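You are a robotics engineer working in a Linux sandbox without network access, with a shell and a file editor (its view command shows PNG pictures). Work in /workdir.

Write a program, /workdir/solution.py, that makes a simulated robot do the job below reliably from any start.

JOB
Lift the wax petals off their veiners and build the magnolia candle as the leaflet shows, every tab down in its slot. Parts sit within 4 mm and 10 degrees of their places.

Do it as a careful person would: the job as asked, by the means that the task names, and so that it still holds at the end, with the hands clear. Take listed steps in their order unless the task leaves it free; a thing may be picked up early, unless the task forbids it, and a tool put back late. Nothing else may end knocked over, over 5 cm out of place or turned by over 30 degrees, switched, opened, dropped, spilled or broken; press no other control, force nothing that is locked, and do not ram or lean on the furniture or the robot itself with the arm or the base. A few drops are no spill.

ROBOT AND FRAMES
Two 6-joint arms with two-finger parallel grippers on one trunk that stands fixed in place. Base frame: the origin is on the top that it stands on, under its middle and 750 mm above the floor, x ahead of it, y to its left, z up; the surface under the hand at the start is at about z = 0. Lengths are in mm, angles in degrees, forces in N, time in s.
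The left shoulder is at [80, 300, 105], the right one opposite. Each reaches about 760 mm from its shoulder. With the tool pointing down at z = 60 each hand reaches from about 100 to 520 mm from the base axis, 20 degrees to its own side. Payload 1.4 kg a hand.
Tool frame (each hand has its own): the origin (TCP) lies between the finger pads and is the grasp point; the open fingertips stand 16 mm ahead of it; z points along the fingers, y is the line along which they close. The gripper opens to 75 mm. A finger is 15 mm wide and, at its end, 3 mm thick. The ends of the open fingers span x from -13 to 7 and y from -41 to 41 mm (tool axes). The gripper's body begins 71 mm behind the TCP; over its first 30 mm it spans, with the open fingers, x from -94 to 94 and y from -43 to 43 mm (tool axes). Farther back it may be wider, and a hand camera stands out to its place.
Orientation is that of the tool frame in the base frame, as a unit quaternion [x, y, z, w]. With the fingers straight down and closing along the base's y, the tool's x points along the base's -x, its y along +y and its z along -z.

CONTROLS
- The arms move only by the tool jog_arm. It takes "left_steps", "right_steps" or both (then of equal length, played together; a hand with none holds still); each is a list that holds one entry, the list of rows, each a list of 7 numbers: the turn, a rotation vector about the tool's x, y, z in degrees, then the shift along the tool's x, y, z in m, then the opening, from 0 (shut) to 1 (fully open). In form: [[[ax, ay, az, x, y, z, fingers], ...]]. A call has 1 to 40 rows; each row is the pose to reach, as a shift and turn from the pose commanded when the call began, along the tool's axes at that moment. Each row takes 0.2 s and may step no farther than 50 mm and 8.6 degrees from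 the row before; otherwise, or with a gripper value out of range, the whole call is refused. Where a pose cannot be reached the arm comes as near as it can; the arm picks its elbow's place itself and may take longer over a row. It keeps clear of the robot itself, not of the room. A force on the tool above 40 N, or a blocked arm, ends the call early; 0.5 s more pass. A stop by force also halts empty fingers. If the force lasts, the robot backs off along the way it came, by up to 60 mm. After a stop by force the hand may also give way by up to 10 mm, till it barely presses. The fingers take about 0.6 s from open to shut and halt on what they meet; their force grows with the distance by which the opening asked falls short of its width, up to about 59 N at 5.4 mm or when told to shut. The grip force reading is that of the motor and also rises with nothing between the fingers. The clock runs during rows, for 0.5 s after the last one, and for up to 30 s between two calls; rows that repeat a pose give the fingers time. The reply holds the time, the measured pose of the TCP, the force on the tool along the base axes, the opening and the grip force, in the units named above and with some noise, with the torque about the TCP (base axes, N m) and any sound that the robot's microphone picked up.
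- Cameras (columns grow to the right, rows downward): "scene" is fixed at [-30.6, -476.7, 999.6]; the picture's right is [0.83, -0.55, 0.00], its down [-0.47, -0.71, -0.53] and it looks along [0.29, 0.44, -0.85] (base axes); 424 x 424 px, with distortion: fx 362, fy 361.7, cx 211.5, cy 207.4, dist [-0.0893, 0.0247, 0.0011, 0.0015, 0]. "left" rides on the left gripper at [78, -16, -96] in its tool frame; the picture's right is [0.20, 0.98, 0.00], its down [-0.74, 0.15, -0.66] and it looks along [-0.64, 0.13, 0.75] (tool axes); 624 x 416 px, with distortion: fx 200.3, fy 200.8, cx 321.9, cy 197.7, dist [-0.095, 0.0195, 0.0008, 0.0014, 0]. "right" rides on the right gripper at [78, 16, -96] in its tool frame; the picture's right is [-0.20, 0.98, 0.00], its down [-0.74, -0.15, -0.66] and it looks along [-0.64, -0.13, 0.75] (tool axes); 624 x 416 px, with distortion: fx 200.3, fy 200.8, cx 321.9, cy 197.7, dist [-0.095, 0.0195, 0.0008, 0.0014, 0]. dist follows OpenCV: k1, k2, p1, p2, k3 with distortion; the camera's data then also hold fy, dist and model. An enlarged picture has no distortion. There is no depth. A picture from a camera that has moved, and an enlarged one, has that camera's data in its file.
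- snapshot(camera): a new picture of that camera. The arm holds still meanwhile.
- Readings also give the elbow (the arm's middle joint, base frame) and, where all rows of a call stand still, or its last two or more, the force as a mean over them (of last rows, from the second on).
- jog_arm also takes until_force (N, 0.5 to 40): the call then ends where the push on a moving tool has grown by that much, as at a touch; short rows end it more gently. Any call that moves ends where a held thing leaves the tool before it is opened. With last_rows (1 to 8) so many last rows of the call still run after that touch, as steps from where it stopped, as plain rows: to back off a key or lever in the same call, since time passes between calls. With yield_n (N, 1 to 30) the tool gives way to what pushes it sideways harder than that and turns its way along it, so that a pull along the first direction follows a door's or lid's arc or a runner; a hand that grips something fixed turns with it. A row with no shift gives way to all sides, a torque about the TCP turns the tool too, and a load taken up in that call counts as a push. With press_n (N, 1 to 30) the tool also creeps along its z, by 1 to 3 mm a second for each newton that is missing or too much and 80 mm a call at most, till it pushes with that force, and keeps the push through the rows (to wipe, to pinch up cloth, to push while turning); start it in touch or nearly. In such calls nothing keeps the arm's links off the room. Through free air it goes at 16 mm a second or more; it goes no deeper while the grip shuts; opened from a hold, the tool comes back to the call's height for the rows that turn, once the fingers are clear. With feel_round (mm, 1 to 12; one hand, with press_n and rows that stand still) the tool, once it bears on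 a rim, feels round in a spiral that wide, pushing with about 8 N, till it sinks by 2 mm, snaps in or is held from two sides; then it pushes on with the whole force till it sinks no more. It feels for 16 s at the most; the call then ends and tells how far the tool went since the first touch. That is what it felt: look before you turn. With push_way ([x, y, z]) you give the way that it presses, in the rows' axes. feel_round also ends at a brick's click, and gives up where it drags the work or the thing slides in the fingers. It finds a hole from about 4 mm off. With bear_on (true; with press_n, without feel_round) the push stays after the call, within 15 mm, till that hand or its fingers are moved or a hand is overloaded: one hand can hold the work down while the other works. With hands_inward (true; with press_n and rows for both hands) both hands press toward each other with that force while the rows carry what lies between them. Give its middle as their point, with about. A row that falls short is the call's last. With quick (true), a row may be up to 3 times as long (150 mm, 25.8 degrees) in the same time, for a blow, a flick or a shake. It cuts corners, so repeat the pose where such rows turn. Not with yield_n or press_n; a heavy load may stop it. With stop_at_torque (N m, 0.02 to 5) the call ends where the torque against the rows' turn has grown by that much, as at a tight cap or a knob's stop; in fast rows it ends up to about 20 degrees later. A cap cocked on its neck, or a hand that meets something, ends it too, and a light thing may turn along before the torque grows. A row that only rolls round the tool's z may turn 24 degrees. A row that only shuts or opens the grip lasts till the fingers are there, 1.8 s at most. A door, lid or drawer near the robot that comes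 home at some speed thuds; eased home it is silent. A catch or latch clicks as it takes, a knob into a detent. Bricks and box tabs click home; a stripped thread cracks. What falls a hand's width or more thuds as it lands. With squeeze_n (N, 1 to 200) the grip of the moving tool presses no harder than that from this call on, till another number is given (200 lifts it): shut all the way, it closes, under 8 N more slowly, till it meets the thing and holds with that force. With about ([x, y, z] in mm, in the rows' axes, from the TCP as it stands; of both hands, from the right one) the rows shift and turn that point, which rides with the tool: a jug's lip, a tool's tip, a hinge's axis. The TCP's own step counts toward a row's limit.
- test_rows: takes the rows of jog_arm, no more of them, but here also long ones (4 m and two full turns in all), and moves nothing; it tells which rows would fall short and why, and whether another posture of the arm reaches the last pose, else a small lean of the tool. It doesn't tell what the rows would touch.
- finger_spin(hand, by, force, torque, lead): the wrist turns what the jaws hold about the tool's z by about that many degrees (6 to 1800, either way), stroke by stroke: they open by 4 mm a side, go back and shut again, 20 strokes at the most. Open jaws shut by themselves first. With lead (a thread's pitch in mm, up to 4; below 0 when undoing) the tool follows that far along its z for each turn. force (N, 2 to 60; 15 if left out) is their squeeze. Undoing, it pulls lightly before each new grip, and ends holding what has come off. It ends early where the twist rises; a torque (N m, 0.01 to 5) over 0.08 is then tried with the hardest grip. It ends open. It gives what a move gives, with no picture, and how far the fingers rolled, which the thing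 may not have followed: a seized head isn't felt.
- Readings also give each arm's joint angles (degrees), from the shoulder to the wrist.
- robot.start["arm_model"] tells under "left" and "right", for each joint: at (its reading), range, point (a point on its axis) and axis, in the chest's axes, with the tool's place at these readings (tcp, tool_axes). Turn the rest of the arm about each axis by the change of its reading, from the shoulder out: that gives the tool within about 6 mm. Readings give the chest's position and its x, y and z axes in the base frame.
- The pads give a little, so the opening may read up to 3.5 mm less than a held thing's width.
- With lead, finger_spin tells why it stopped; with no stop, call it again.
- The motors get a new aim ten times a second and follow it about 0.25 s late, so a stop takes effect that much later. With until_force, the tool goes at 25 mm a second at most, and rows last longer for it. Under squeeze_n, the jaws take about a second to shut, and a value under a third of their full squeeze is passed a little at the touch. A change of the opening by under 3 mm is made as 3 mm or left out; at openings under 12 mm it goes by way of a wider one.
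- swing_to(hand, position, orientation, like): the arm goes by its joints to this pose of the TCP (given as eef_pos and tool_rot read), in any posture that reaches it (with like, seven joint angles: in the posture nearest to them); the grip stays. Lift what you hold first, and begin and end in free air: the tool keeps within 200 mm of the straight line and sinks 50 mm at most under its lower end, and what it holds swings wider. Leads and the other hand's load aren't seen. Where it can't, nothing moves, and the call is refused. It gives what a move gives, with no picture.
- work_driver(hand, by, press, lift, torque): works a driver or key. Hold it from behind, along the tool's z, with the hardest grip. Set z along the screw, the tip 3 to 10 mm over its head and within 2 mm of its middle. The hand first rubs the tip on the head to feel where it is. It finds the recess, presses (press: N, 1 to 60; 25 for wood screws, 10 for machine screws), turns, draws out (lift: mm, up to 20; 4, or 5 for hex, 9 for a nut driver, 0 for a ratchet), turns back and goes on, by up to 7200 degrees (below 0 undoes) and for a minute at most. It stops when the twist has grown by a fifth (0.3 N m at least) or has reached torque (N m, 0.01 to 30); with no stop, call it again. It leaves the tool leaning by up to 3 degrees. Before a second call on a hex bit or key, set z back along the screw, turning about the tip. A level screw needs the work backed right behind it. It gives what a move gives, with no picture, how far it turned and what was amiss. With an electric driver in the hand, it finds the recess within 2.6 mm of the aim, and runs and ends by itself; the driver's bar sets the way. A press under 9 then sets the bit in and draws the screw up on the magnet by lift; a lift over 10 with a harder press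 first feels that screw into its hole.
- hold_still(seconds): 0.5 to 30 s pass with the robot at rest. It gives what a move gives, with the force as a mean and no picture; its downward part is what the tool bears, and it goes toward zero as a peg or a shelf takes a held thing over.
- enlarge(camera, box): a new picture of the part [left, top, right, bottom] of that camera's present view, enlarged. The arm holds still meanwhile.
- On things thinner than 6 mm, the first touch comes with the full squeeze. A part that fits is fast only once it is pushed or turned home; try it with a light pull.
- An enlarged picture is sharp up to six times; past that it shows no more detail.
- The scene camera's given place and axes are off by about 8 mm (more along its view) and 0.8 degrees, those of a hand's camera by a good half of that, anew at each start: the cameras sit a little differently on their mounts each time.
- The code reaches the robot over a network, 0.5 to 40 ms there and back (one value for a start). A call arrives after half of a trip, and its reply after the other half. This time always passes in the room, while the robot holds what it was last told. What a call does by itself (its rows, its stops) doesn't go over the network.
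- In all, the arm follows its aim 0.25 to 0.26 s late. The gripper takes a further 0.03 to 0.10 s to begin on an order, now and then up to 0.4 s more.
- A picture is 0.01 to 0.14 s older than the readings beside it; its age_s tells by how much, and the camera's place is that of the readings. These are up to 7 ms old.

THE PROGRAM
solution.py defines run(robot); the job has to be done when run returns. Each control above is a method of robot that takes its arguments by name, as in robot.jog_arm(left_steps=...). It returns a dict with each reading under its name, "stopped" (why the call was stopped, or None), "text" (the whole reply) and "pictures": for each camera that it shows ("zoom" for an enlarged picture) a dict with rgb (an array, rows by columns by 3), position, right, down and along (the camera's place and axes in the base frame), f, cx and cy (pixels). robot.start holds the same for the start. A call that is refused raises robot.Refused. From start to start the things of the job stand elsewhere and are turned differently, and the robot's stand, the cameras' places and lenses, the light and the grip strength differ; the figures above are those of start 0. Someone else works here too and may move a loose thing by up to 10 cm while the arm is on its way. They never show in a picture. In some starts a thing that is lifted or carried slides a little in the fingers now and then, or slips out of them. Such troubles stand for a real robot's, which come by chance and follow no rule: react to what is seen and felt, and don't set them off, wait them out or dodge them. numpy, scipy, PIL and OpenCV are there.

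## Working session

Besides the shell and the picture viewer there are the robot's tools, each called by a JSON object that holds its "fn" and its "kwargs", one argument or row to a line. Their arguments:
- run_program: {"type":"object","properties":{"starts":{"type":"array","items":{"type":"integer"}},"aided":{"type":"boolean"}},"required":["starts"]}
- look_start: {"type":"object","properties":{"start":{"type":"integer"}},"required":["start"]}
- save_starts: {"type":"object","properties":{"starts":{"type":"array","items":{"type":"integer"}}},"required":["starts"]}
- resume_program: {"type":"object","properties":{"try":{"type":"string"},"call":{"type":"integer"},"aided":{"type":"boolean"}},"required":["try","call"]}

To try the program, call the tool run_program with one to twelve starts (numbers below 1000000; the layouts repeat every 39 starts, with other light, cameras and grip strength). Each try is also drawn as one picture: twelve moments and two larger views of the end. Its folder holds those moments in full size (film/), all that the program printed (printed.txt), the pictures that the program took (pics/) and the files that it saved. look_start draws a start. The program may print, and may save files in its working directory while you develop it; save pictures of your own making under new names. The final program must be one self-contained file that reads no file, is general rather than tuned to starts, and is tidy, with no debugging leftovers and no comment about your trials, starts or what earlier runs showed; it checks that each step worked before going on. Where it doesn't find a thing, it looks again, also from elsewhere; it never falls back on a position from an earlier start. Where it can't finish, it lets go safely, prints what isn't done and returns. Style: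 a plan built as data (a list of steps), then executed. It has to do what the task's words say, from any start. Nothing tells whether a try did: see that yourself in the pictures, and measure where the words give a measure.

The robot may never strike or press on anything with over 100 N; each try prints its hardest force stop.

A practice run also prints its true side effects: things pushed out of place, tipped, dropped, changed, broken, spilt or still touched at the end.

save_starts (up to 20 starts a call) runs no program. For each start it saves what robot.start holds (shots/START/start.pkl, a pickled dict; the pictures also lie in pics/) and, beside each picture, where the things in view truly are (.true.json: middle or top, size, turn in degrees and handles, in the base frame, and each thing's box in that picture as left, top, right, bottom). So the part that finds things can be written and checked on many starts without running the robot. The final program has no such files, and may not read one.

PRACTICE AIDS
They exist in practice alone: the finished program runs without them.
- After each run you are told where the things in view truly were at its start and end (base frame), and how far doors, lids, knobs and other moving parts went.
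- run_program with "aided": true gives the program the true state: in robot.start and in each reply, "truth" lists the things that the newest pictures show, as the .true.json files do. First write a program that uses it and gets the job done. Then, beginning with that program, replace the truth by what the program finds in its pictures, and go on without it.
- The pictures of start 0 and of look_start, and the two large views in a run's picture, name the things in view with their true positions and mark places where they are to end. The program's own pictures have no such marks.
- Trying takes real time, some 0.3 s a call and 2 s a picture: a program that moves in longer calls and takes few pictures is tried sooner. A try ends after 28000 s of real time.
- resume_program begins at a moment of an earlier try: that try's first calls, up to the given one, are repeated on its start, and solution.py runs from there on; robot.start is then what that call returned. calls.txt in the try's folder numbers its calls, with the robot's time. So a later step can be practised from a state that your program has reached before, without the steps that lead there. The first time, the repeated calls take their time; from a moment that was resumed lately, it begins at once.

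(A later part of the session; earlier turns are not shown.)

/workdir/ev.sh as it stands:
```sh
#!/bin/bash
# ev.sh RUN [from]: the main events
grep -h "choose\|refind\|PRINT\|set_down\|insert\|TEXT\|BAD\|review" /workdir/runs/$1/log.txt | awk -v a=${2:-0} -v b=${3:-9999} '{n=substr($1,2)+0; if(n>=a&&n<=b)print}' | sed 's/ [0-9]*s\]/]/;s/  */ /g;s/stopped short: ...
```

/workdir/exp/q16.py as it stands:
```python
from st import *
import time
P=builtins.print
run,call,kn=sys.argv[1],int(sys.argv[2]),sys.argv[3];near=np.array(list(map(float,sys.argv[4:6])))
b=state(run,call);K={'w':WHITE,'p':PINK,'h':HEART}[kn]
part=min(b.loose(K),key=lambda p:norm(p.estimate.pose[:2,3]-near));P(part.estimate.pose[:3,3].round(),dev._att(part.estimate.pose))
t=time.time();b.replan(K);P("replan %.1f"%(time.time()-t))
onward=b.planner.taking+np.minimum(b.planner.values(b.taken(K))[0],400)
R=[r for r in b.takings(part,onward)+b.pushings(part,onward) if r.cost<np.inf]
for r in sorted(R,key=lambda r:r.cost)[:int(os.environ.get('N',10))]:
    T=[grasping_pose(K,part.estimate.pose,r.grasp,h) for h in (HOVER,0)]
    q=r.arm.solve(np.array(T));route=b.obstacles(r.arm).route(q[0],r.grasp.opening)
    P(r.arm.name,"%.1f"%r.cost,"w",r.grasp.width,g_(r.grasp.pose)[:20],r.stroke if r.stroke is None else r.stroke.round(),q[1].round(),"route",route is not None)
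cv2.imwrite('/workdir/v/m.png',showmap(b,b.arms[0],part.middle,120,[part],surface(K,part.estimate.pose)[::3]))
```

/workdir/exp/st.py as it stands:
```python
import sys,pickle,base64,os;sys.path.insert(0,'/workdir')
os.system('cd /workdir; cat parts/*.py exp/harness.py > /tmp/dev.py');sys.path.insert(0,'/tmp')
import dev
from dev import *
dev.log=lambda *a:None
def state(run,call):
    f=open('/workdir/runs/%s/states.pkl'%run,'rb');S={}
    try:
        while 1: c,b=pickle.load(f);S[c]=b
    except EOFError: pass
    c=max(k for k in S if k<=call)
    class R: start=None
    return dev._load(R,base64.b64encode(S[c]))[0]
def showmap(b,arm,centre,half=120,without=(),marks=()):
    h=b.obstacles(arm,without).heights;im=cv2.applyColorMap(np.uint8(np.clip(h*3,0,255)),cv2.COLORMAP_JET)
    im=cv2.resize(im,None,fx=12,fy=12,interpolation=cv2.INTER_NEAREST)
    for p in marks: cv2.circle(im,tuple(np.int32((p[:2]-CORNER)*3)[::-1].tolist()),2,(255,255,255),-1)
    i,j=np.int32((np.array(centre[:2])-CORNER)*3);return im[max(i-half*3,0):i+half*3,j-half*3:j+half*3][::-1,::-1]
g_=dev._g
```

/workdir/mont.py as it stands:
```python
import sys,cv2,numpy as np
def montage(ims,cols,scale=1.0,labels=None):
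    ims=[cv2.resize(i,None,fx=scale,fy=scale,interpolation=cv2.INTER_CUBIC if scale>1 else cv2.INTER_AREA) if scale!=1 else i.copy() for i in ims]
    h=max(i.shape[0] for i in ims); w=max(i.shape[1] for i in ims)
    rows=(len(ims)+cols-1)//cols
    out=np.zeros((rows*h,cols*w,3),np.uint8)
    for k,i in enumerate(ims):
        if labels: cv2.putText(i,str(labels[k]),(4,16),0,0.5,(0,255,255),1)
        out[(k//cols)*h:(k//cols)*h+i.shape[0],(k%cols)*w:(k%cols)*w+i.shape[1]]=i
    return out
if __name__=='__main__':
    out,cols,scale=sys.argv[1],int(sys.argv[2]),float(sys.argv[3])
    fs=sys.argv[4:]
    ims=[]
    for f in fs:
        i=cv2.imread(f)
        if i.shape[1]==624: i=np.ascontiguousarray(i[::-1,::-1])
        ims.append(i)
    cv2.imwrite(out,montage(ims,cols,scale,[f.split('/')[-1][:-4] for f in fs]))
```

{"fn": "run_program", "kwargs": {
  "starts": [20,21,22,23,24,25,26,27,28],
  "aided": true
}}

```text
start 20: the program ran to its end; ended at 1171 s after 706 calls; force stops 0; side effects: none; picture: runs/044_start20/film.png
truly, at the start (base frame, mm): large white petal middle [470.0, -8.0, 2.0], turned 112.0 degrees; large white petal middle [149.0, 95.0, 2.0], turned -114.0 degrees; large white petal middle [286.0, 283.0, 27.0], turned 3.0 degrees; large white petal middle [352.0, 414.0, 2.0], turned 38.0 degrees; large white petal middle [389.0, 291.0, 11.0], turned -163.0 degrees; small pink petal middle [218.0, -158.0, 2.0], turned -128.0 degrees; small pink petal middle [166.0, -381.0, 2.0], turned -148.0 degrees; small pink petal middle [457.0, -291.0, 2.0], turned 144.0 degrees; small pink petal middle [491.0, -413.0, 2.0], turned 31.0 degrees; small pink petal middle [150.0, -247.0, 2.0], turned -96.0 degrees; yellow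 candle heart middle [463.0, -144.0, 26.0], turned -17.0 degrees; large casting veiner middle [388.0, 264.0, 19.0], turned -27.0 degrees; large casting veiner middle [276.0, 282.0, 19.0], turned 3.0 degrees; small casting veiner middle [267.0, -395.0, 22.0], turned 0.0 degrees; large casting veiner middle [399.0, 145.0, 19.0], turned 0.0 degrees; large casting veiner middle [274.0, 200.0, 19.0], turned 0.0 degrees
truly, at the end (base frame, mm): large white petal middle [385.0, -19.0, 39.0], turned 36.0 degrees; large white petal middle [385.0, -91.0, 39.0], turned -36.0 degrees; large white petal middle [316.0, -114.0, 39.0], turned -108.0 degrees; large white petal middle [273.0, -55.0, 39.0], turned -180.0 degrees; large white petal middle [316.0, 3.0, 39.0], turned 108.0 degrees; small pink petal middle [371.0, -55.0, 52.0], turned 0.0 degrees; small pink petal middle [306.0, -34.0, 52.0], turned 144.0 degrees; small pink petal middle [306.0, -76.0, 52.0], turned -144.0 degrees; small pink petal middle [346.0, -21.0, 52.0], turned 72.0 degrees; small pink petal middle [346.0, -89.0, 52.0], turned -72.0 degrees; yellow candle heart middle [335.0, -55.0, 50.0], turned 23.0 degrees; small casting veiner middle [267.0, -395.0, 22.0], turned 0.0 degrees; small casting veiner middle [267.0, -310.0, 22.0], turned 0.0 degrees; large casting veiner middle [276.0, 282.0, 19.0], turned 3.0 degrees; peg block middle [395.0, -425.0, 8.0], turned -90.0 degrees; small casting veiner middle [267.0, -225.0, 22.0], turned 0.0 degrees
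The magnolia candle is built.

start 21: the program ran to its end; ended at 1271 s after 739 calls; force stops 0; side effects: none; picture: runs/044_start21/film.png
truly, at the start (base frame, mm): large white petal middle [547.0, 410.0, 2.0], turned 89.0 degrees; large white petal middle [464.0, 111.0, 2.0], turned -98.0 degrees; large white petal middle [139.0, 487.0, 5.0], turned -98.0 degrees; large white petal middle [381.0, 535.0, 2.0], turned 166.0 degrees; large white petal middle [373.0, 437.0, 19.0], turned 28.0 degrees; small pink petal middle [494.0, -36.0, 2.0], turned 81.0 degrees; small pink petal middle [515.0, -274.0, 2.0], turned -148.0 degrees; small pink petal middle [307.0, -284.0, 2.0], turned -144.0 degrees; small pink petal middle [217.0, 242.0, 2.0], turned 70.0 degrees; small pink petal middle [388.0, 13.0, 2.0], turned 171.0 degrees; yellow candle heart middle [42.0, -99.0, 26.0], turned -168.0 degrees; peg block middle [395.0, -225.0, 8.0], turned -90.0 degrees; large casting veiner middle [180.0, 477.0, 19.0], turned 14.0 degrees; small casting veiner middle [392.0, -140.0, 22.0], turned 0.0 degrees; small casting veiner middle [267.0, -110.0, 22.0], turned 0.0 degrees; large casting veiner middle [274.0, 400.0, 19.0], turned 0.0 degrees
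truly, at the end (base frame, mm): large white petal middle [316.0, 87.0, 39.0], turned -108.0 degrees; large white petal middle [274.0, 145.0, 39.0], turned 180.0 degrees; large white petal middle [385.0, 181.0, 39.0], turned 36.0 degrees; large white petal middle [316.0, 203.0, 39.0], turned 108.0 degrees; large white petal middle [385.0, 109.0, 39.0], turned -36.0 degrees; small pink petal middle [346.0, 111.0, 52.0], turned -72.0 degrees; small pink petal middle [346.0, 179.0, 52.0], turned 72.0 degrees; small pink petal middle [306.0, 124.0, 52.0], turned -144.0 degrees; small pink petal middle [306.0, 166.0, 52.0], turned 144.0 degrees; small pink petal middle [371.0, 145.0, 52.0], turned 0.0 degrees; yellow candle heart middle [335.0, 145.0, 50.0], turned 69.0 degrees; large casting veiner middle [181.0, 477.0, 19.0], turned 14.0 degrees; large casting veiner middle [274.0, 400.0, 19.0], turned 0.0 degrees; small casting veiner middle [267.0, -195.0, 22.0], turned 0.0 degrees; large casting veiner middle [274.0, 315.0, 19.0], turned 0.0 degrees; peg block middle [395.0, -225.0, 8.0], turned -90.0 degrees
seat pink petal 2 of 5: the left arm stopped short: None
The magnolia candle is built.

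start 22: the program ran to its end; ended at 1117 s after 661 calls; force stops 0; side effects: none; picture: runs/044_start22/film.png
truly, at the start (base frame, mm): large white petal middle [405.0, 98.0, 2.0], turned -20.0 degrees; large white petal middle [103.0, 17.0, 2.0], turned -39.0 degrees; large white petal middle [215.0, 377.0, 9.0], turned -40.0 degrees; large white petal middle [308.0, 151.0, 2.0], turned -169.0 degrees; large white petal middle [366.0, 374.0, 2.0], turned 127.0 degrees; small pink petal middle [106.0, 118.0, 2.0], turned -93.0 degrees; small pink petal middle [194.0, -82.0, 2.0], turned 34.0 degrees; small pink petal middle [400.0, -225.0, 2.0], turned -169.0 degrees; small pink petal middle [547.0, -285.0, 2.0], turned 53.0 degrees; yellow candle heart middle [413.0, 34.0, 26.0], turned 57.0 degrees; large casting veiner middle [349.0, 280.0, 19.0], turned 0.0 degrees; small casting veiner middle [342.0, -290.0, 22.0], turned 0.0 degrees; peg block middle [345.0, -375.0, 8.0], turned -90.0 degrees; small casting veiner middle [342.0, -205.0, 22.0], turned 0.0 degrees; large casting veiner middle [349.0, 195.0, 19.0], turned 0.0 degrees; large casting veiner middle [250.0, 342.0, 19.0], turned -6.0 degrees
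truly, at the end (base frame, mm): large white petal middle [266.0, 53.0, 39.0], turned 108.0 degrees; large white petal middle [335.0, -41.0, 39.0], turned -36.0 degrees; large white petal middle [223.0, -5.0, 39.0], turned 180.0 degrees; large white petal middle [335.0, 31.0, 39.0], turned 36.0 degrees; large white petal middle [266.0, -63.0, 39.0], turned -108.0 degrees; small pink petal middle [256.0, 16.0, 52.0], turned 144.0 degrees; small pink petal middle [256.0, -26.0, 52.0], turned -144.0 degrees; small pink petal middle [296.0, -39.0, 52.0], turned -72.0 degrees; small pink petal middle [296.0, 29.0, 52.0], turned 72.0 degrees; small pink petal middle [321.0, -5.0, 52.0], turned 0.0 degrees; yellow candle heart middle [285.0, -5.0, 50.0], turned 1.0 degrees; large casting veiner middle [250.0, 342.0, 19.0], turned -6.0 degrees; small casting veiner middle [217.0, -345.0, 22.0], turned 0.0 degrees; large casting veiner middle [224.0, 250.0, 19.0], turned 0.0 degrees; small casting veiner middle [217.0, -260.0, 22.0], turned 0.0 degrees; peg block middle [345.0, -375.0, 8.0], turned -90.0 degrees
The magnolia candle is built.

start 23: the program ran to its end; ended at 1253 s after 728 calls; force stops 0; side effects: none; picture: runs/044_start23/film.png
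truly, at the start (base frame, mm): large white petal middle [17.0, 136.0, 2.0], turned 47.0 degrees; large white petal middle [493.0, 175.0, 2.0], turned -34.0 degrees; large white petal middle [153.0, -23.0, 2.0], turned -43.0 degrees; large white petal middle [334.0, 46.0, 6.0], turned 153.0 degrees; large white petal middle [325.0, 245.0, 13.0], turned -51.0 degrees; small pink petal middle [95.0, -166.0, 2.0], turned 30.0 degrees; small pink petal middle [335.0, -211.0, 2.0], turned 61.0 degrees; small pink petal middle [152.0, -191.0, 2.0], turned 117.0 degrees; small pink petal middle [445.0, -178.0, 2.0], turned -2.0 degrees; small pink petal middle [399.0, -227.0, 2.0], turned 92.0 degrees; yellow candle heart middle [368.0, -592.0, 26.0], turned 11.0 degrees; small casting veiner middle [342.0, -305.0, 22.0], turned 0.0 degrees; large casting veiner middle [324.0, 219.0, 19.0], turned -7.0 degrees; small casting veiner middle [342.0, -390.0, 22.0], turned 0.0 degrees; large casting veiner middle [224.0, 235.0, 19.0], turned 0.0 degrees; small casting veiner middle [217.0, -275.0, 22.0], turned 0.0 degrees
truly, at the end (base frame, mm): large white petal middle [335.0, -69.0, 39.0], turned 36.0 degrees; large white petal middle [223.0, -105.0, 39.0], turned 180.0 degrees; large white petal middle [335.0, -141.0, 39.0], turned -36.0 degrees; large white petal middle [266.0, -163.0, 39.0], turned -108.0 degrees; large white petal middle [266.0, -47.0, 39.0], turned 108.0 degrees; small pink petal middle [296.0, -71.0, 52.0], turned 72.0 degrees; small pink petal middle [296.0, -139.0, 52.0], turned -72.0 degrees; small pink petal middle [321.0, -105.0, 52.0], turned 0.0 degrees; small pink petal middle [256.0, -126.0, 52.0], turned -144.0 degrees; small pink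 petal middle [256.0, -84.0, 52.0], turned 144.0 degrees; yellow candle heart middle [285.0, -105.0, 50.0], turned -108.0 degrees; small casting veiner middle [217.0, -445.0, 22.0], turned 0.0 degrees; small casting veiner middle [217.0, -360.0, 22.0], turned 0.0 degrees; large casting veiner middle [224.0, 235.0, 19.0], turned 0.0 degrees; small casting veiner middle [217.0, -275.0, 22.0], turned 0.0 degrees; small casting veiner middle [342.0, -390.0, 22.0], turned 0.0 degrees
seat pink petal 1 of 5: the pink petal isn't where it was
seat pink petal 4 of 5: the right arm stopped short: stopped in row 7 (right hand): the held thing left the tool; the commanded pose is now the measured one
The magnolia candle is built.

start 24: the program ran to its end; ended at 1066 s after 655 calls; force stops 0; side effects: none; picture: runs/044_start24/film.png
truly, at the start (base frame, mm): large white petal middle [465.0, -74.0, 2.0], turned -114.0 degrees; large white petal middle [193.0, 28.0, 2.0], turned -109.0 degrees; large white petal middle [157.0, 196.0, 2.0], turned -99.0 degrees; large white petal middle [198.0, -135.0, 2.0], turned -108.0 degrees; large white petal middle [393.0, 372.0, 2.0], turned 123.0 degrees; small pink petal middle [215.0, -40.0, 2.0], turned 91.0 degrees; small pink petal middle [453.0, -193.0, 2.0], turned 16.0 degrees; small pink petal middle [150.0, -341.0, 2.0], turned 85.0 degrees; small pink petal middle [361.0, -157.0, 2.0], turned 31.0 degrees; small pink petal middle [481.0, -279.0, 2.0], turned -102.0 degrees; yellow candle heart middle [565.0, -404.0, 26.0], turned -151.0 degrees; small casting veiner middle [392.0, -255.0, 22.0], turned 0.0 degrees; small casting veiner middle [392.0, -340.0, 22.0], turned 0.0 degrees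; large casting veiner middle [399.0, 230.0, 19.0], turned 0.0 degrees; large casting veiner middle [274.0, 285.0, 19.0], turned 0.0 degrees; small casting veiner middle [267.0, -310.0, 22.0], turned 0.0 degrees
truly, at the end (base frame, mm): large white petal middle [273.0, -55.0, 39.0], turned -180.0 degrees; large white petal middle [316.0, -113.0, 39.0], turned -108.0 degrees; large white petal middle [316.0, 3.0, 39.0], turned 108.0 degrees; large white petal middle [385.0, -91.0, 39.0], turned -36.0 degrees; large white petal middle [385.0, -19.0, 39.0], turned 36.0 degrees; small pink petal middle [371.0, -55.0, 52.0], turned 0.0 degrees; small pink petal middle [346.0, -21.0, 52.0], turned 72.0 degrees; small pink petal middle [347.0, -89.0, 52.0], turned -72.0 degrees; small pink petal middle [306.0, -76.0, 52.0], turned -144.0 degrees; small pink petal middle [306.0, -34.0, 52.0], turned 144.0 degrees; yellow candle heart middle [335.0, -55.0, 50.0], turned -93.0 degrees; small casting veiner middle [267.0, -395.0, 22.0], turned 0.0 degrees; small casting veiner middle [267.0, -310.0, 22.0], turned 0.0 degrees; large casting veiner middle [274.0, 285.0, 19.0], turned 0.0 degrees; small casting veiner middle [267.0, -225.0, 22.0], turned 0.0 degrees; peg block middle [395.0, -425.0, 8.0], turned -90.0 degrees
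The magnolia candle is built.

start 25: the program ran to its end; ended at 1672 s after 951 calls; force stops 0; side effects: none; picture: runs/044_start25/film.png
truly, at the start (base frame, mm): large white petal middle [219.0, 108.0, 2.0], turned -133.0 degrees; large white petal middle [267.0, 254.0, 8.0], turned 130.0 degrees; large white petal middle [376.0, 419.0, 2.0], turned 157.0 degrees; large white petal middle [354.0, 121.0, 2.0], turned -171.0 degrees; large white petal middle [490.0, 319.0, 2.0], turned 154.0 degrees; small pink petal middle [317.0, -128.0, 2.0], turned -3.0 degrees; small pink petal middle [435.0, -72.0, 2.0], turned 2.0 degrees; small pink petal middle [116.0, -353.0, 2.0], turned 85.0 degrees; small pink petal middle [443.0, -231.0, 2.0], turned -34.0 degrees; small pink petal middle [363.0, -458.0, 2.0], turned 163.0 degrees; yellow candle heart middle [230.0, -466.0, 26.0], turned 47.0 degrees; large casting veiner middle [349.0, 280.0, 19.0], turned 0.0 degrees; peg block middle [345.0, -375.0, 8.0], turned -90.0 degrees; small casting veiner middle [217.0, -345.0, 22.0], turned 0.0 degrees; large casting veiner middle [322.0, 164.0, 19.0], turned -4.0 degrees; large casting veiner middle [224.0, 335.0, 19.0], turned 0.0 degrees
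truly, at the end (base frame, mm): large white petal middle [266.0, -64.0, 39.0], turned -108.0 degrees; large white petal middle [335.0, -41.0, 39.0], turned -36.0 degrees; large white petal middle [223.0, -5.0, 39.0], turned -180.0 degrees; large white petal middle [335.0, 31.0, 39.0], turned 36.0 degrees; large white petal middle [266.0, 53.0, 39.0], turned 108.0 degrees; small pink petal middle [321.0, -5.0, 52.0], turned 0.0 degrees; small pink petal middle [296.0, 29.0, 52.0], turned 72.0 degrees; small pink petal middle [116.0, -353.0, 2.0], turned 85.0 degrees; small pink petal middle [256.0, -26.0, 52.0], turned -144.0 degrees; small pink petal middle [256.0, 16.0, 52.0], turned 144.0 degrees; yellow candle heart middle [285.0, -5.0, 50.0], turned -153.0 degrees; small casting veiner middle [217.0, -345.0, 22.0], turned 0.0 degrees; large casting veiner middle [224.0, 335.0, 19.0], turned 0.0 degrees; small casting veiner middle [217.0, -260.0, 22.0], turned 0.0 degrees; large casting veiner middle [221.0, 249.0, 19.0], turned 1.0 degrees; peg block middle [345.0, -375.0, 8.0], turned -90.0 degrees
move any pink petal out of the flower's way: the pink petal isn't where it was
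seat white petal 4 of 5: something is in the right hand's way
seat white petal 4 of 5: something is in the right hand's way
seat white petal 4 of 5: something is in the right hand's way
seat white petal 4 of 5: something is in the right hand's way
seat white petal 5 of 5: something is in the left hand's way
seat pink petal 5 of 5: no pink petal can be taken
seat pink petal 5 of 5: no pink petal can be taken
seat pink petal 5 of 5: no pink petal can be taken
seat pink petal 5 of 5: no pink petal can be taken
seat pink petal 5 of 5: no pink petal can be taken
seat pink petal 5 of 5: no pink petal can be taken
seat pink petal 5 of 5: no pink petal can be taken
seat pink petal 5 of 5: no pink petal can be taken
seat pink petal 5 of 5: no pink petal can be taken
seat pink petal 5 of 5: no pink petal can be taken
seat pink petal 5 of 5: no pink petal can be taken
seat pink petal 5 of 5: no pink petal can be taken
seat pink petal 5 of 5: no pink petal can be taken
seat pink petal 5 of 5: no pink petal can be taken
seat pink petal 5 of 5: no pink petal can be taken
seat pink petal 5 of 5: no pink petal can be taken
Not done: seat pink petal 5 of 5; check the whole flower

start 26: the program ran to its end; ended at 2480 s after 1700 calls; force stops 0; side effects: none; picture: runs/044_start26/film.png
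truly, at the start (base frame, mm): large white petal middle [181.0, 232.0, 2.0], turned -124.0 degrees; large white petal middle [162.0, 404.0, 2.0], turned 105.0 degrees; large white petal middle [117.0, 510.0, 2.0], turned 147.0 degrees; large white petal middle [415.0, 129.0, 2.0], turned 151.0 degrees; large white petal middle [341.0, 730.0, 2.0], turned 58.0 degrees; small pink petal middle [211.0, 143.0, 2.0], turned 167.0 degrees; small pink petal middle [492.0, 54.0, 2.0], turned 40.0 degrees; small pink petal middle [286.0, -109.0, 30.0], turned -79.0 degrees; small pink petal middle [400.0, -214.0, 2.0], turned -112.0 degrees; small pink petal middle [376.0, -8.0, 2.0], turned 146.0 degrees; yellow candle heart middle [509.0, -75.0, 26.0], turned -174.0 degrees; flower base middle [335.0, 245.0, 18.0], turned -90.0 degrees; large casting veiner middle [399.0, 445.0, 19.0], turned 0.0 degrees; large casting veiner middle [274.0, 415.0, 19.0], turned 0.0 degrees; peg block middle [395.0, -125.0, 8.0], turned -90.0 degrees; leaflet middle [625.0, 250.0, 133.0], turned -89.0 degrees
truly, at the end (base frame, mm): large white petal middle [316.0, 303.0, 39.0], turned 108.0 degrees; large white petal middle [385.0, 281.0, 39.0], turned 36.0 degrees; large white petal middle [117.0, 510.0, 2.0], turned 147.0 degrees; large white petal middle [317.0, 186.0, 39.0], turned -108.0 degrees; large white petal middle [341.0, 730.0, 2.0], turned 58.0 degrees; small pink petal middle [211.0, 143.0, 2.0], turned 167.0 degrees; small pink petal middle [492.0, 54.0, 2.0], turned 40.0 degrees; small pink petal middle [286.0, -109.0, 30.0], turned -79.0 degrees; small pink petal middle [400.0, -214.0, 2.0], turned -112.0 degrees; small pink petal middle [376.0, -8.0, 2.0],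 turned 146.0 degrees; yellow candle heart middle [509.0, -75.0, 26.0], turned -174.0 degrees; large casting veiner middle [274.0, 415.0, 19.0], turned 0.0 degrees; large casting veiner middle [274.0, 500.0, 19.0], turned 0.0 degrees; small casting veiner middle [272.0, -130.0, 22.0], turned 24.0 degrees; large casting veiner middle [274.0, 585.0, 19.0], turned 0.0 degrees; flower base middle [335.0, 245.0, 18.0], turned -90.0 degrees
seat white petal 4 of 5: no white petal can be taken
seat white petal 4 of 5: no white petal can be taken
seat white petal 4 of 5: no white petal can be taken
py", line 1473, in park
    self.travel(self.parking[arm])
    ~~~~~~~~~~~^^^^^^^^^^^^^^^^^^^
  File "solution.py", line 1453, in travel
    arm.follow(route)
    ~~~~~~~~~~^^^^^^^
  File "solution.py", line 267, in follow
    self.send(commands + commands[-1:] * rest)
    ~~~~~~~~~^^^^^^^^^^^^^^^^^^^^^^^^^^^^^^^^^
  File "solution.py", line 243, in send
    reply = self.robot.jog_arm(**self.as_rows(chunk), **options)
  File "solution.py", line 2231, in call
    if _S.calls>LIMIT: raise RuntimeError('call limit')
                       ^^^^^^^^^^^^^^^^^^^^^^^^^^^^^^^^
RuntimeError: call limit

start 27: the program ran to its end; ended at 1162 s after 703 calls; force stops 0; side effects: none; picture: runs/044_start27/film.png
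truly, at the start (base frame, mm): large white petal middle [512.0, 564.0, 2.0], turned 26.0 degrees; large white petal middle [157.0, 409.0, 2.0], turned 33.0 degrees; large white petal middle [132.0, 635.0, 2.0], turned -100.0 degrees; large white petal middle [113.0, 507.0, 2.0], turned -71.0 degrees; large white petal middle [427.0, 363.0, 2.0], turned -48.0 degrees; small pink petal middle [465.0, -62.0, 2.0], turned -104.0 degrees; small pink petal middle [117.0, -40.0, 2.0], turned -33.0 degrees; small pink petal middle [175.0, -146.0, 2.0], turned 135.0 degrees; small pink petal middle [536.0, -142.0, 2.0], turned -44.0 degrees; small pink petal middle [355.0, 106.0, 2.0], turned -3.0 degrees; yellow candle heart middle [273.0, -234.0, 26.0], turned 88.0 degrees; flower base middle [335.0, 245.0, 18.0], turned -90.0 degrees; large casting veiner middle [399.0, 445.0, 19.0], turned 0.0 degrees; large casting veiner middle [274.0, 415.0, 19.0], turned 0.0 degrees; peg block middle [395.0, -125.0, 8.0], turned -90.0 degrees; leaflet middle [610.0, 235.0, 133.0], turned -87.0 degrees
truly, at the end (base frame, mm): large white petal middle [385.0, 209.0, 39.0], turned -36.0 degrees; large white petal middle [385.0, 281.0, 39.0], turned 36.0 degrees; large white petal middle [316.0, 187.0, 39.0], turned -108.0 degrees; large white petal middle [316.0, 303.0, 39.0], turned 108.0 degrees; large white petal middle [273.0, 245.0, 39.0], turned -180.0 degrees; small pink petal middle [306.0, 266.0, 52.0], turned 144.0 degrees; small pink petal middle [306.0, 224.0, 52.0], turned -144.0 degrees; small pink petal middle [346.0, 279.0, 52.0], turned 72.0 degrees; small pink petal middle [371.0, 245.0, 52.0], turned 0.0 degrees; small pink petal middle [346.0, 211.0, 52.0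], turned -72.0 degrees; yellow candle heart middle [335.0, 245.0, 50.0], turned 86.0 degrees; large casting veiner middle [274.0, 415.0, 19.0], turned 0.0 degrees; large casting veiner middle [274.0, 500.0, 19.0], turned 0.0 degrees; large casting veiner middle [274.0, 585.0, 19.0], turned 0.0 degrees; flower base middle [335.0, 245.0, 18.0], turned -90.0 degrees; small casting veiner middle [267.0, -95.0, 22.0], turned 0.0 degrees
seat pink petal 5 of 5: the left arm stopped short: stopped in row 7 (left hand): the held thing left the tool; the commanded pose is now the measured one
The magnolia candle is built.

start 28: the program ran to its end; ended at 1215 s after 703 calls; force stops 0; side effects: none; picture: runs/044_start28/film.png
truly, at the start (base frame, mm): large white petal middle [612.0, 98.0, 2.0], turned 74.0 degrees; large white petal middle [179.0, -245.0, 2.0], turned 106.0 degrees; large white petal middle [393.0, 295.0, 2.0], turned -59.0 degrees; large white petal middle [466.0, -79.0, 2.0], turned -176.0 degrees; large white petal middle [372.0, 157.0, 15.0], turned 9.0 degrees; small pink petal middle [154.0, -358.0, 2.0], turned -111.0 degrees; small pink petal middle [139.0, -574.0, 2.0], turned -82.0 degrees; small pink petal middle [410.0, -307.0, 2.0], turned -64.0 degrees; small pink petal middle [320.0, -271.0, 2.0], turned -35.0 degrees; small pink petal middle [371.0, -619.0, 2.0], turned -106.0 degrees; yellow candle heart middle [194.0, -414.0, 26.0], turned -23.0 degrees; small casting veiner middle [267.0, -495.0, 22.0], turned 0.0 degrees; small casting veiner middle [267.0, -410.0, 22.0], turned 0.0 degrees; large casting veiner middle [397.0, 154.0, 19.0], turned -3.0 degrees; large casting veiner middle [274.0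, 185.0, 19.0], turned 0.0 degrees; peg block middle [395.0, -525.0, 8.0], turned -90.0 degrees
truly, at the end (base frame, mm): large white petal middle [385.0, -119.0, 39.0], turned 36.0 degrees; large white petal middle [316.0, -97.0, 39.0], turned 108.0 degrees; large white petal middle [316.0, -214.0, 39.0], turned -108.0 degrees; large white petal middle [274.0, -155.0, 39.0], turned -180.0 degrees; large white petal middle [385.0, -191.0, 39.0], turned -36.0 degrees; small pink petal middle [306.0, -134.0, 52.0], turned 144.0 degrees; small pink petal middle [346.0, -121.0, 52.0], turned 72.0 degrees; small pink petal middle [306.0, -176.0, 52.0], turned -144.0 degrees; small pink petal middle [371.0, -155.0, 52.0], turned 0.0 degrees; small pink petal middle [346.0, -189.0, 52.0], turned -72.0 degrees; yellow candle heart middle [335.0, -155.0, 50.0], turned 139.0 degrees; small casting veiner middle [267.0, -410.0, 22.0], turned 0.0 degrees; small casting veiner middle [267.0, -325.0, 22.0], turned 0.0 degrees; small casting veiner middle [267.0, -495.0, 22.0], turned 0.0 degrees; large casting veiner middle [274.0, 185.0, 19.0], turned 0.0 degrees; small casting veiner middle [392.0, -440.0, 22.0], turned 0.0 degrees
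The magnolia candle is built.
```

```bash
cd /workdir && W=170 ./ev.sh 044_start25 | head -70 | cut -c1-190; grep -n "inspect -> .*pink" runs/044_start25/log.txt | tail -3 | cut -c1-200
```

```text
[128] C pink None [ 287 -127 9] right A phi 58 side 0 cost 7 left 6.3
[137] set_down [ 216 -131 7] yaw 150 tilt 59 roll 0.0
[144] C pink None [405 -74 7] right A phi 88 side 0 TAB cost 9 left 6.3
[147] PRINT move any pink out of the flower's way: the pink isn't where it was
[155] C pink None [363 10 11] right B phi -167 side 0 TAB cost 10 left 6.3
[168] set_down [ 316 -151 51] yaw 60 tilt 117 roll 0.0
[193] C white None [228 126 11] left A phi 8 side 0 cost 5 left 5.3
[206] TEXT left hand would fall short: row 39, 40 (row 39: the arm would meet the robot's body; short by 16 mm and 0 degrees; no clear posture reaches the last pose from 
[206] set_down [385 181 11] yaw 60 tilt 39 roll 0.0
[214] C white None [370 128 11] left A phi 39 side 7 PUSH [-76 0 0] cost 15 left 5.3
[229] C white None [504 309 11] left B phi 0 side 0 cost 5 left 5.3
[241] insert 1 white left B phi 0 side -1
[259] C white None [389 413 11] left B phi 0 side 0 cost 4 left 4.2
[268] insert 2 white left B phi -0 side 0
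[289] C white None [387 183 11] left A phi 16 side 0 cost 3 left 3.2
[299] insert 3 white left A phi 16 side 1
[321] C white None [327 134 12] right B phi 39 side 20 TAB cost 9 left 2.1
[335] PRINT seat white 4 of 5: something is in the right hand's way
[336] review 3
[342] C white None [329 135 15] right B phi 39 side 20 TAB cost 10 left 2.1
[352] PRINT seat white 4 of 5: something is in the right hand's way
[353] review 3
[359] C white None [330 138 15] right B phi 39 side 20 TAB cost 17 left 2.1
[367] PRINT seat white 4 of 5: something is in the right hand's way
[368] review 3
[377] C white None [331 135 14] right B phi 39 side 20 TAB cost 17 left 2.1
[388] PRINT seat white 4 of 5: something is in the right hand's way
[389] review 3
[395] C white None [331 135 15] left B phi 39 side 0 TAB cost 13 left 2.1
[411] set_down [402 169 11] yaw 90 tilt 39 roll 0.0
[418] C white None [404 169 12] left B phi 8 side 0 cost 2 left 2.1
[429] insert 0 white left B phi 8 side -0
[444] C white None [268 225 12] left A phi 27 side -18 PUSH [ -0 -37 0] cost 23 left 1.1
[454] PRINT seat white 5 of 5: something is in the left hand's way
[455] review 4
[461] C white None [255 214 12] left B phi 39 side -20 TAB cost 17 left 1.1
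[475] set_down [385 173 11] yaw 60 tilt 39 roll 0.0
[481] C white None [387 172 12] left A phi 24 side 0 cost 2 left 1.1
[491] insert 4 white left A phi 24 side 1
[508] review 5
[510] C heart None [ 217 -469 13] right A phi 0 side 0 cost 1 left 1.0
[523] insert 0 heart right A phi 1 side -0
[537] C pink None [ 216 -135 9] right A phi 28 side 0 cost 6 left 6.3
[550] insert 0 pink right A phi 28 side -0
[570] C pink None [ 373 -472 9] right B phi 40 side 0 cost 6 left 5.1
[584] set_down [146 112 7] yaw -90 tilt 59 roll 0.0
[594] C pink None [144 109 16] right B phi 28 side 0 cost 5 left 5.1
[607] insert 2 pink right B phi 29 side 0
[626] C pink None [ 300 -186 7] right A phi 64 side 0 cost 5 left 3.8
[636] set_down [ 216 -131 7] yaw 150 tilt 59 roll 0.0
[644] C pink None [ 216 -132 7] right A phi 28 side 0 cost 3 left 3.8
[658] insert 1 pink right A phi 28 side -0
[676] C pink None [ 418 -223 7] right A phi 88 side 0 TAB cost 5 left 2.6
[690] set_down [146 59 7] yaw 90 tilt 59 roll 0.0
[700] C pink None [145 60 16] left B phi 28 side 0 cost 3 left 2.6
[717] insert 3 pink left B phi 28 side 1
[752] TEXT right hand would fall short: row 24, 25, 26, 27, 28, 29, 30, 31, 32, 33, 34, 35, 36, 37, 38, 39, 40 (row 24: the arm would meet the robot's body; short by 11 m
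[753] TEXT right hand would fall short: row 39, 40 (row 39: the arm would meet the robot's body; short by 12 mm and 0 degrees; no clear posture reaches the last pose from
[754] TEXT right hand would fall short: row 39, 40 (row 39: the arm would meet the robot's body; short by 13 mm and 0 degrees; no clear posture reaches the last pose from
[755] TEXT right hand would fall short: row 39, 40 (row 39: the arm would meet the robot's body; short by 8 mm and 0 degrees; no clear posture reaches the last pose from 
[756] TEXT right hand would fall short: row 37, 38, 39, 40 (row 37: the arm would meet the robot's body; short by 12 mm and 0 degrees; no clear posture reaches the last p
[757] TEXT right hand would fall short: row 39, 40 (row 39: the arm would meet the robot's body; short by 4 mm and 0 degrees; no clear posture reaches the last pose from 
[758] TEXT right hand would fall short: row 39, 40 (row 39: the arm would meet the robot's body; short by 12 mm and 0 degrees; no clear posture reaches the last pose from
[758] PRINT seat pink 5 of 5: no pink can be taken
[759] review 10
[765] TEXT right hand would fall short: row 14, 15, 16, 17, 18, 19, 20, 21, 22, 23, 24, 25, 26, 27, 28, 29, 30, 31, 32, 33, 34, 35, 36, 37, 38, 39, 40 (row 14: the arm wo
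[766] TEXT right hand would fall short: row 39, 40 (row 39: the arm would meet the robot's body; short by 12 mm and 0 degrees; no clear posture reaches the last pose from
[767] TEXT right hand would fall short: row 40 (row 40: the arm would meet the robot's body; short by 10 mm and 0 degrees; no clear posture reaches the last pose from her
[768] TEXT right hand would fall short: row 39, 40 (row 39: the arm would meet the robot's body; short by 10 mm and 0 degrees; no clear posture reaches the last pose from
[769] TEXT right hand would fall short: row 39, 40 (row 39: the arm would meet the robot's body; short by 7 mm and 0 degrees; no clear posture reaches the last pose from 
672:[915 1614s]  inspect -> right pink petal True 0.83 [  97.83 -379.13   12.79] yaw 85 tilt 60.1 roll 2.7 low 4.73 true [116.0, -353.0, 2.0] yaw 85.0 tilt 59
686:[928 1636s]  inspect -> right pink petal True 0.85 [  97.29 -379.18   11.82] yaw 85 tilt 59.6 roll 0.7 low 3.87 true [116.0, -353.0, 2.0] yaw 85.0 tilt 59
700:[942 1658s]  inspect -> right pink petal True 0.85 [  98.19 -377.59   12.11] yaw 86 tilt 59.6 roll 1.6 low 4.11 true [116.0, -353.0, 2.0] yaw 85.0 tilt 59
```

View /workdir/runs/044_start25/film.png

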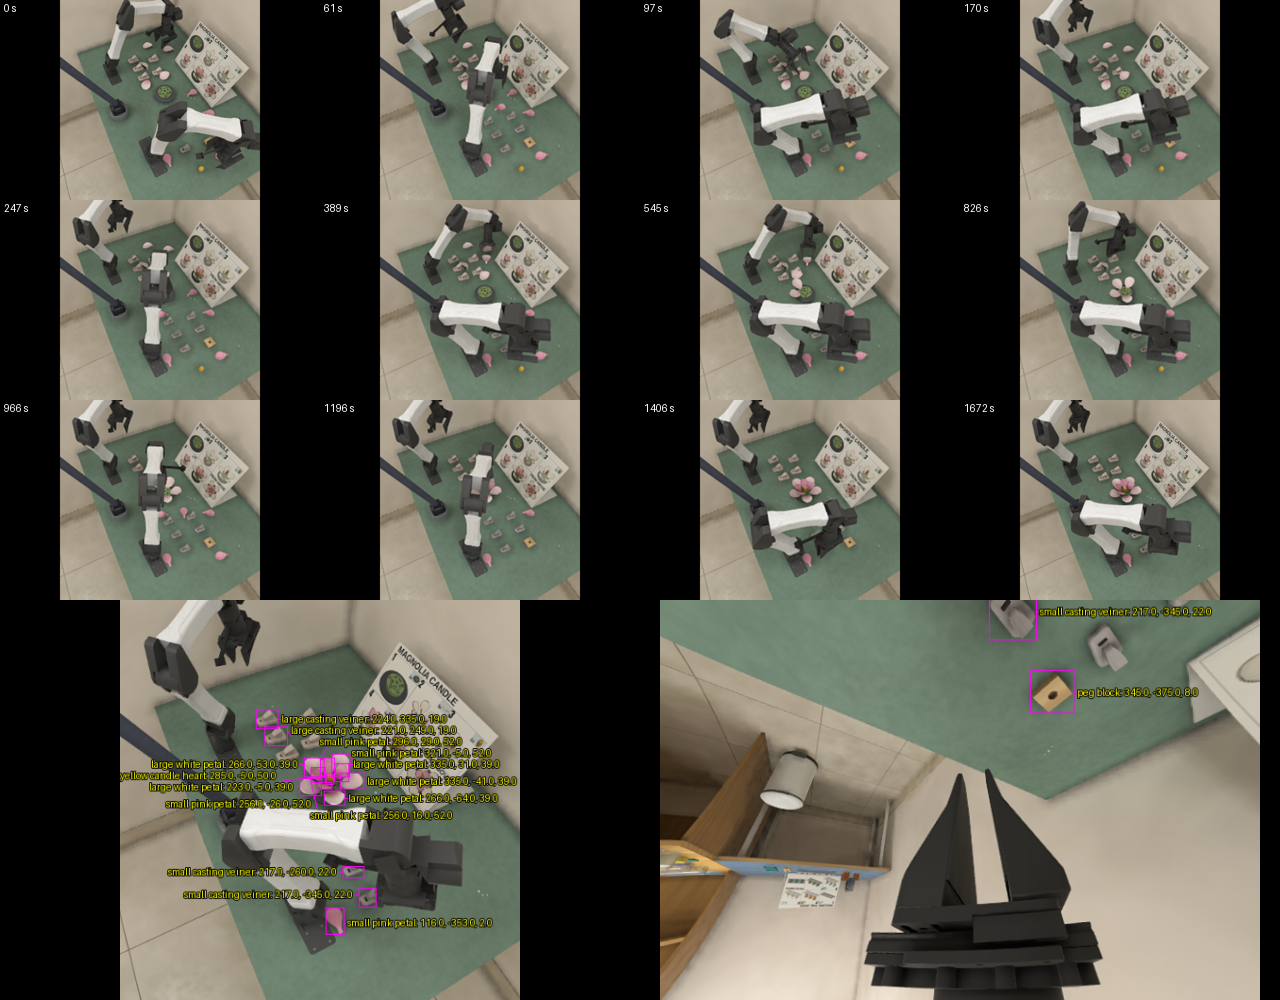

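```bash
cd /workdir && python3 shot.py 044_start25 915 928 942 -n -s 0.8 -c 3; cd exp; N=14 python3 q16.py 044_start25 745 p 98 -379; cp ../v/m.png ../v/m2.png; grep -c . /dev/null; sed -n 1,40p guard*.py 2>/dev/null | head -60; ls
```

```text
[  99. -377.   12.] yaw 85 tilt 59.6 roll 0.7
replan 7.9
right 25.5 w 0 A phi 94 side 21 at  [-23. -40.   0.] [-26.  -4. 142.  75.  21. -93.] route True
right 32.8 w 0 B phi 56 side 39 at  [ 0. 46.  0.] [-40.  12. 131.  67. -24.  28.] route True
right 36.5 w 0 B phi 56 side 39 at  [-23.  40.   0.] [-38.   4. 133.  74. -23.  89.] route True
right 39.6 w 0 B phi 68 side 17 at  [-40. -23.   0.] [-37. -10. 143.  65.  -2.  54.] route True
right 39.7 w 0 A phi 94 side 21 at  [ 0. 76.  0.] [ -55.    8.  130.   79.    4. -116.] route True
right 42.0 w 0 B phi 56 side 39 at  [-40.  23.   0.] [-31.   4. 133.  75. -19.  95.] route True
right 43.1 w 0 B phi 68 side 17 at  [-46.   0.   0.] [-42.  -7. 139.  64.  -4.  49.] route True
0
armerr.py
armfit.py
base0.py
basefit.py
body2.pkl
cal.pkl
clear.py
cover.py
data.py
e1.py
e2.py
e3.py
e4.py
e5.py
e6.py
ed.py
fing.py
fing2.py
fits_h.pkl
fits_ph.pkl
fits_w.pkl
g1.py
g2.py
g3.py
g4.py
guard.npz
guard_x.npy
harness.py
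hook_base.py
lag.pkl
mock.py
p1.py
petal0.py
petalfit.py
pink.npy
pink2.npy
q1.py
q10.py
q11.py
q12.py
q13.py
q14.py
q15.py
q16.py
q17.py
q2.py
q3.py
q4.py
q5.py
q6.py
q7.py
q8.py
q9.py
r1.py
r2.py
r3.py
r4.py
r5.py
replay.py
shapefit.py
shapefit2.py
small.py
st.py
stats.py
t1.py
t2.py
t3.py
t4.py
t5.py
t6.py
t7.py
vis.py
white.npy
white2.npy
```

View /workdir/v/s.png

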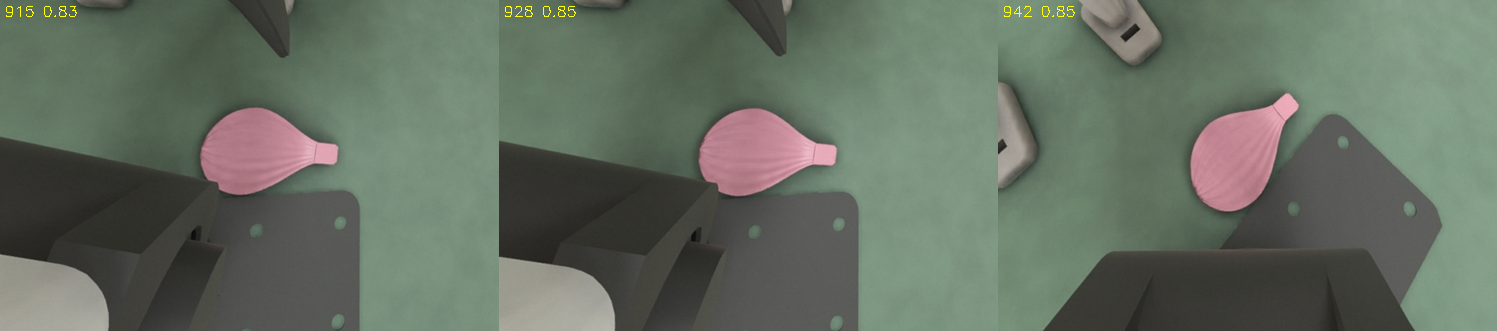

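```bash
cd /workdir && W=170 ./ev.sh 044_start26 | head -30 | cut -c1-190; grep -n "identify -> \[.* [4-9][0-9][0-9]\.[0-9]* .*\]\|scan.* [5-9][0-9][0-9]\.\|inspect -> .*white" runs/044_start26/log.txt | head -50 | cut -c1-200
```

```text
[362] C white None [453 107 12] left B phi 8 side 0 cost 5 left 5.3
[372] insert 3 white left B phi 8 side 0
[757] C white None [209 253 13] left B phi 16 side 0 cost 4 left 4.3
[766] insert 1 white left B phi 16 side 0
[998] C white None [183 372 12] left A phi 24 side 0 cost 4 left 3.2
[1008] insert 0 white left A phi 24 side -0
[1203] PRINT seat white 4 of 5: no white can be taken
[1204] review 3
[1207] check_seated -> white 3 0 [2 2 2] BAD | white 1 0 [0 0 0] ok | white 0 0 [0 2 2] ok |
[1401] PRINT seat white 4 of 5: no white can be taken
[1402] review 3
[1404] check_seated -> white 3 0 [2 2 2] BAD | white 1 0 [0 0 0] ok | white 0 0 [0 2 2] ok |
[1599] PRINT seat white 4 of 5: no white can be taken
[1600] review 3
[1603] check_seated -> white 3 0 [2 2 2] BAD | white 1 0 [0 0 1] ok | white 0 0 [0 2 2] ok |
37:[141 260s]  identify -> [ 403.39 -226.78    4.73] pink petal 0.85 [ 415.33 -199.45    7.51] yaw -113 tilt 60.3 roll 0.0
51:[162 287s]  identify -> [ 400.87 -231.54    6.47] no
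54:[165 287s]  identify -> [ 419.26 -200.39    6.47] no
68:[184 315s] scan [209.39 639.95   0.  ]
69:[184 315s] scan [469.39 639.95   0.  ]
101:[246 422s]  scan [479.39 559.95   0.  ]
102:[250 430s]  scan [349.39 559.95   0.  ]
103:[252 434s]  scan [199.39 559.95   0.  ]
104:[254 436s]  scan [199.39 719.95   0.  ]
105:[256 439s]  scan [349.39 719.95   0.  ]
106:[256 439s]  scan [479.39 719.95   0.  ]
107:[259 445s]  inspect -> left white petal True 0.92 [453.74 107.42  12.88] yaw 151 tilt 38.6 roll 0.8 low 1.11 true [415.0, 129.0, 2.0] yaw 151.0 tilt 39
108:[261 450s]  inspect -> left white petal True 0.92 [209.58 253.28  13.02] yaw -123 tilt 38.7 roll -0.1 low 1.32 true [181.0, 232.0, 2.0] yaw -124.0 tilt 39
123:[281 470s]  scan [199.39 559.95   0.  ]
124:[283 474s]  scan [349.39 559.95   0.  ]
125:[285 477s]  scan [479.39 559.95   0.  ]
126:[288 485s]  scan [479.39 719.95   0.  ]
127:[291 494s]  scan [349.39 719.95   0.  ]
128:[293 496s]  scan [199.39 719.95   0.  ]
138:[293 496s]  scan [349.39 719.95   0.  ]
139:[295 503s]  scan [479.39 719.95   0.  ]
140:[297 504s]  scan [479.39 559.95   0.  ]
142:[302 515s]  scan [349.39 559.95   0.  ]
158:[326 538s]   identify -> [ 421.66 -196.38    6.47] no
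161:[330 543s]   identify -> [ 411.77 -229.81    6.47] no
163:[332 543s]   identify -> [ 421.81 -197.51    6.47] no
176:[358 585s]  scan [199.39 559.95   0.  ]
177:[360 587s]  scan [199.39 719.95   0.  ]
222:[420 674s]  scan [479.04 559.83   0.  ]
223:[423 681s]  scan [349.04 559.83   0.  ]
224:[425 685s]  scan [199.04 559.83   0.  ]
225:[427 687s]  scan [199.04 719.83   0.  ]
226:[429 689s]  scan [349.04 719.83   0.  ]
227:[429 689s]  scan [479.04 719.83   0.  ]
248:[468 740s]  scan [349.04 559.83   0.  ]
249:[470 743s]  scan [199.04 559.83   0.  ]
250:[472 745s]  scan [199.04 719.83   0.  ]
251:[474 747s]  scan [349.04 719.83   0.  ]
252:[474 747s]  scan [479.04 719.83   0.  ]
253:[474 747s]  scan [479.04 559.83   0.  ]
280:[524 820s]  scan [479.04 559.83   0.  ]
281:[526 822s]  scan [479.04 719.83   0.  ]
282:[530 834s]  scan [349.04 719.83   0.  ]
283:[532 838s]  scan [349.04 559.83   0.  ]
290:[544 854s]  scan [199.04 559.83   0.  ]
291:[546 856s]  scan [199.04 719.83   0.  ]
293:[548 858s]  scan [199.04 719.83   0.  ]
294:[550 861s]  scan [349.04 719.83   0.  ]
295:[552 866s]  scan [479.04 719.83   0.  ]
296:[554 870s]  scan [479.04 559.83   0.  ]
```

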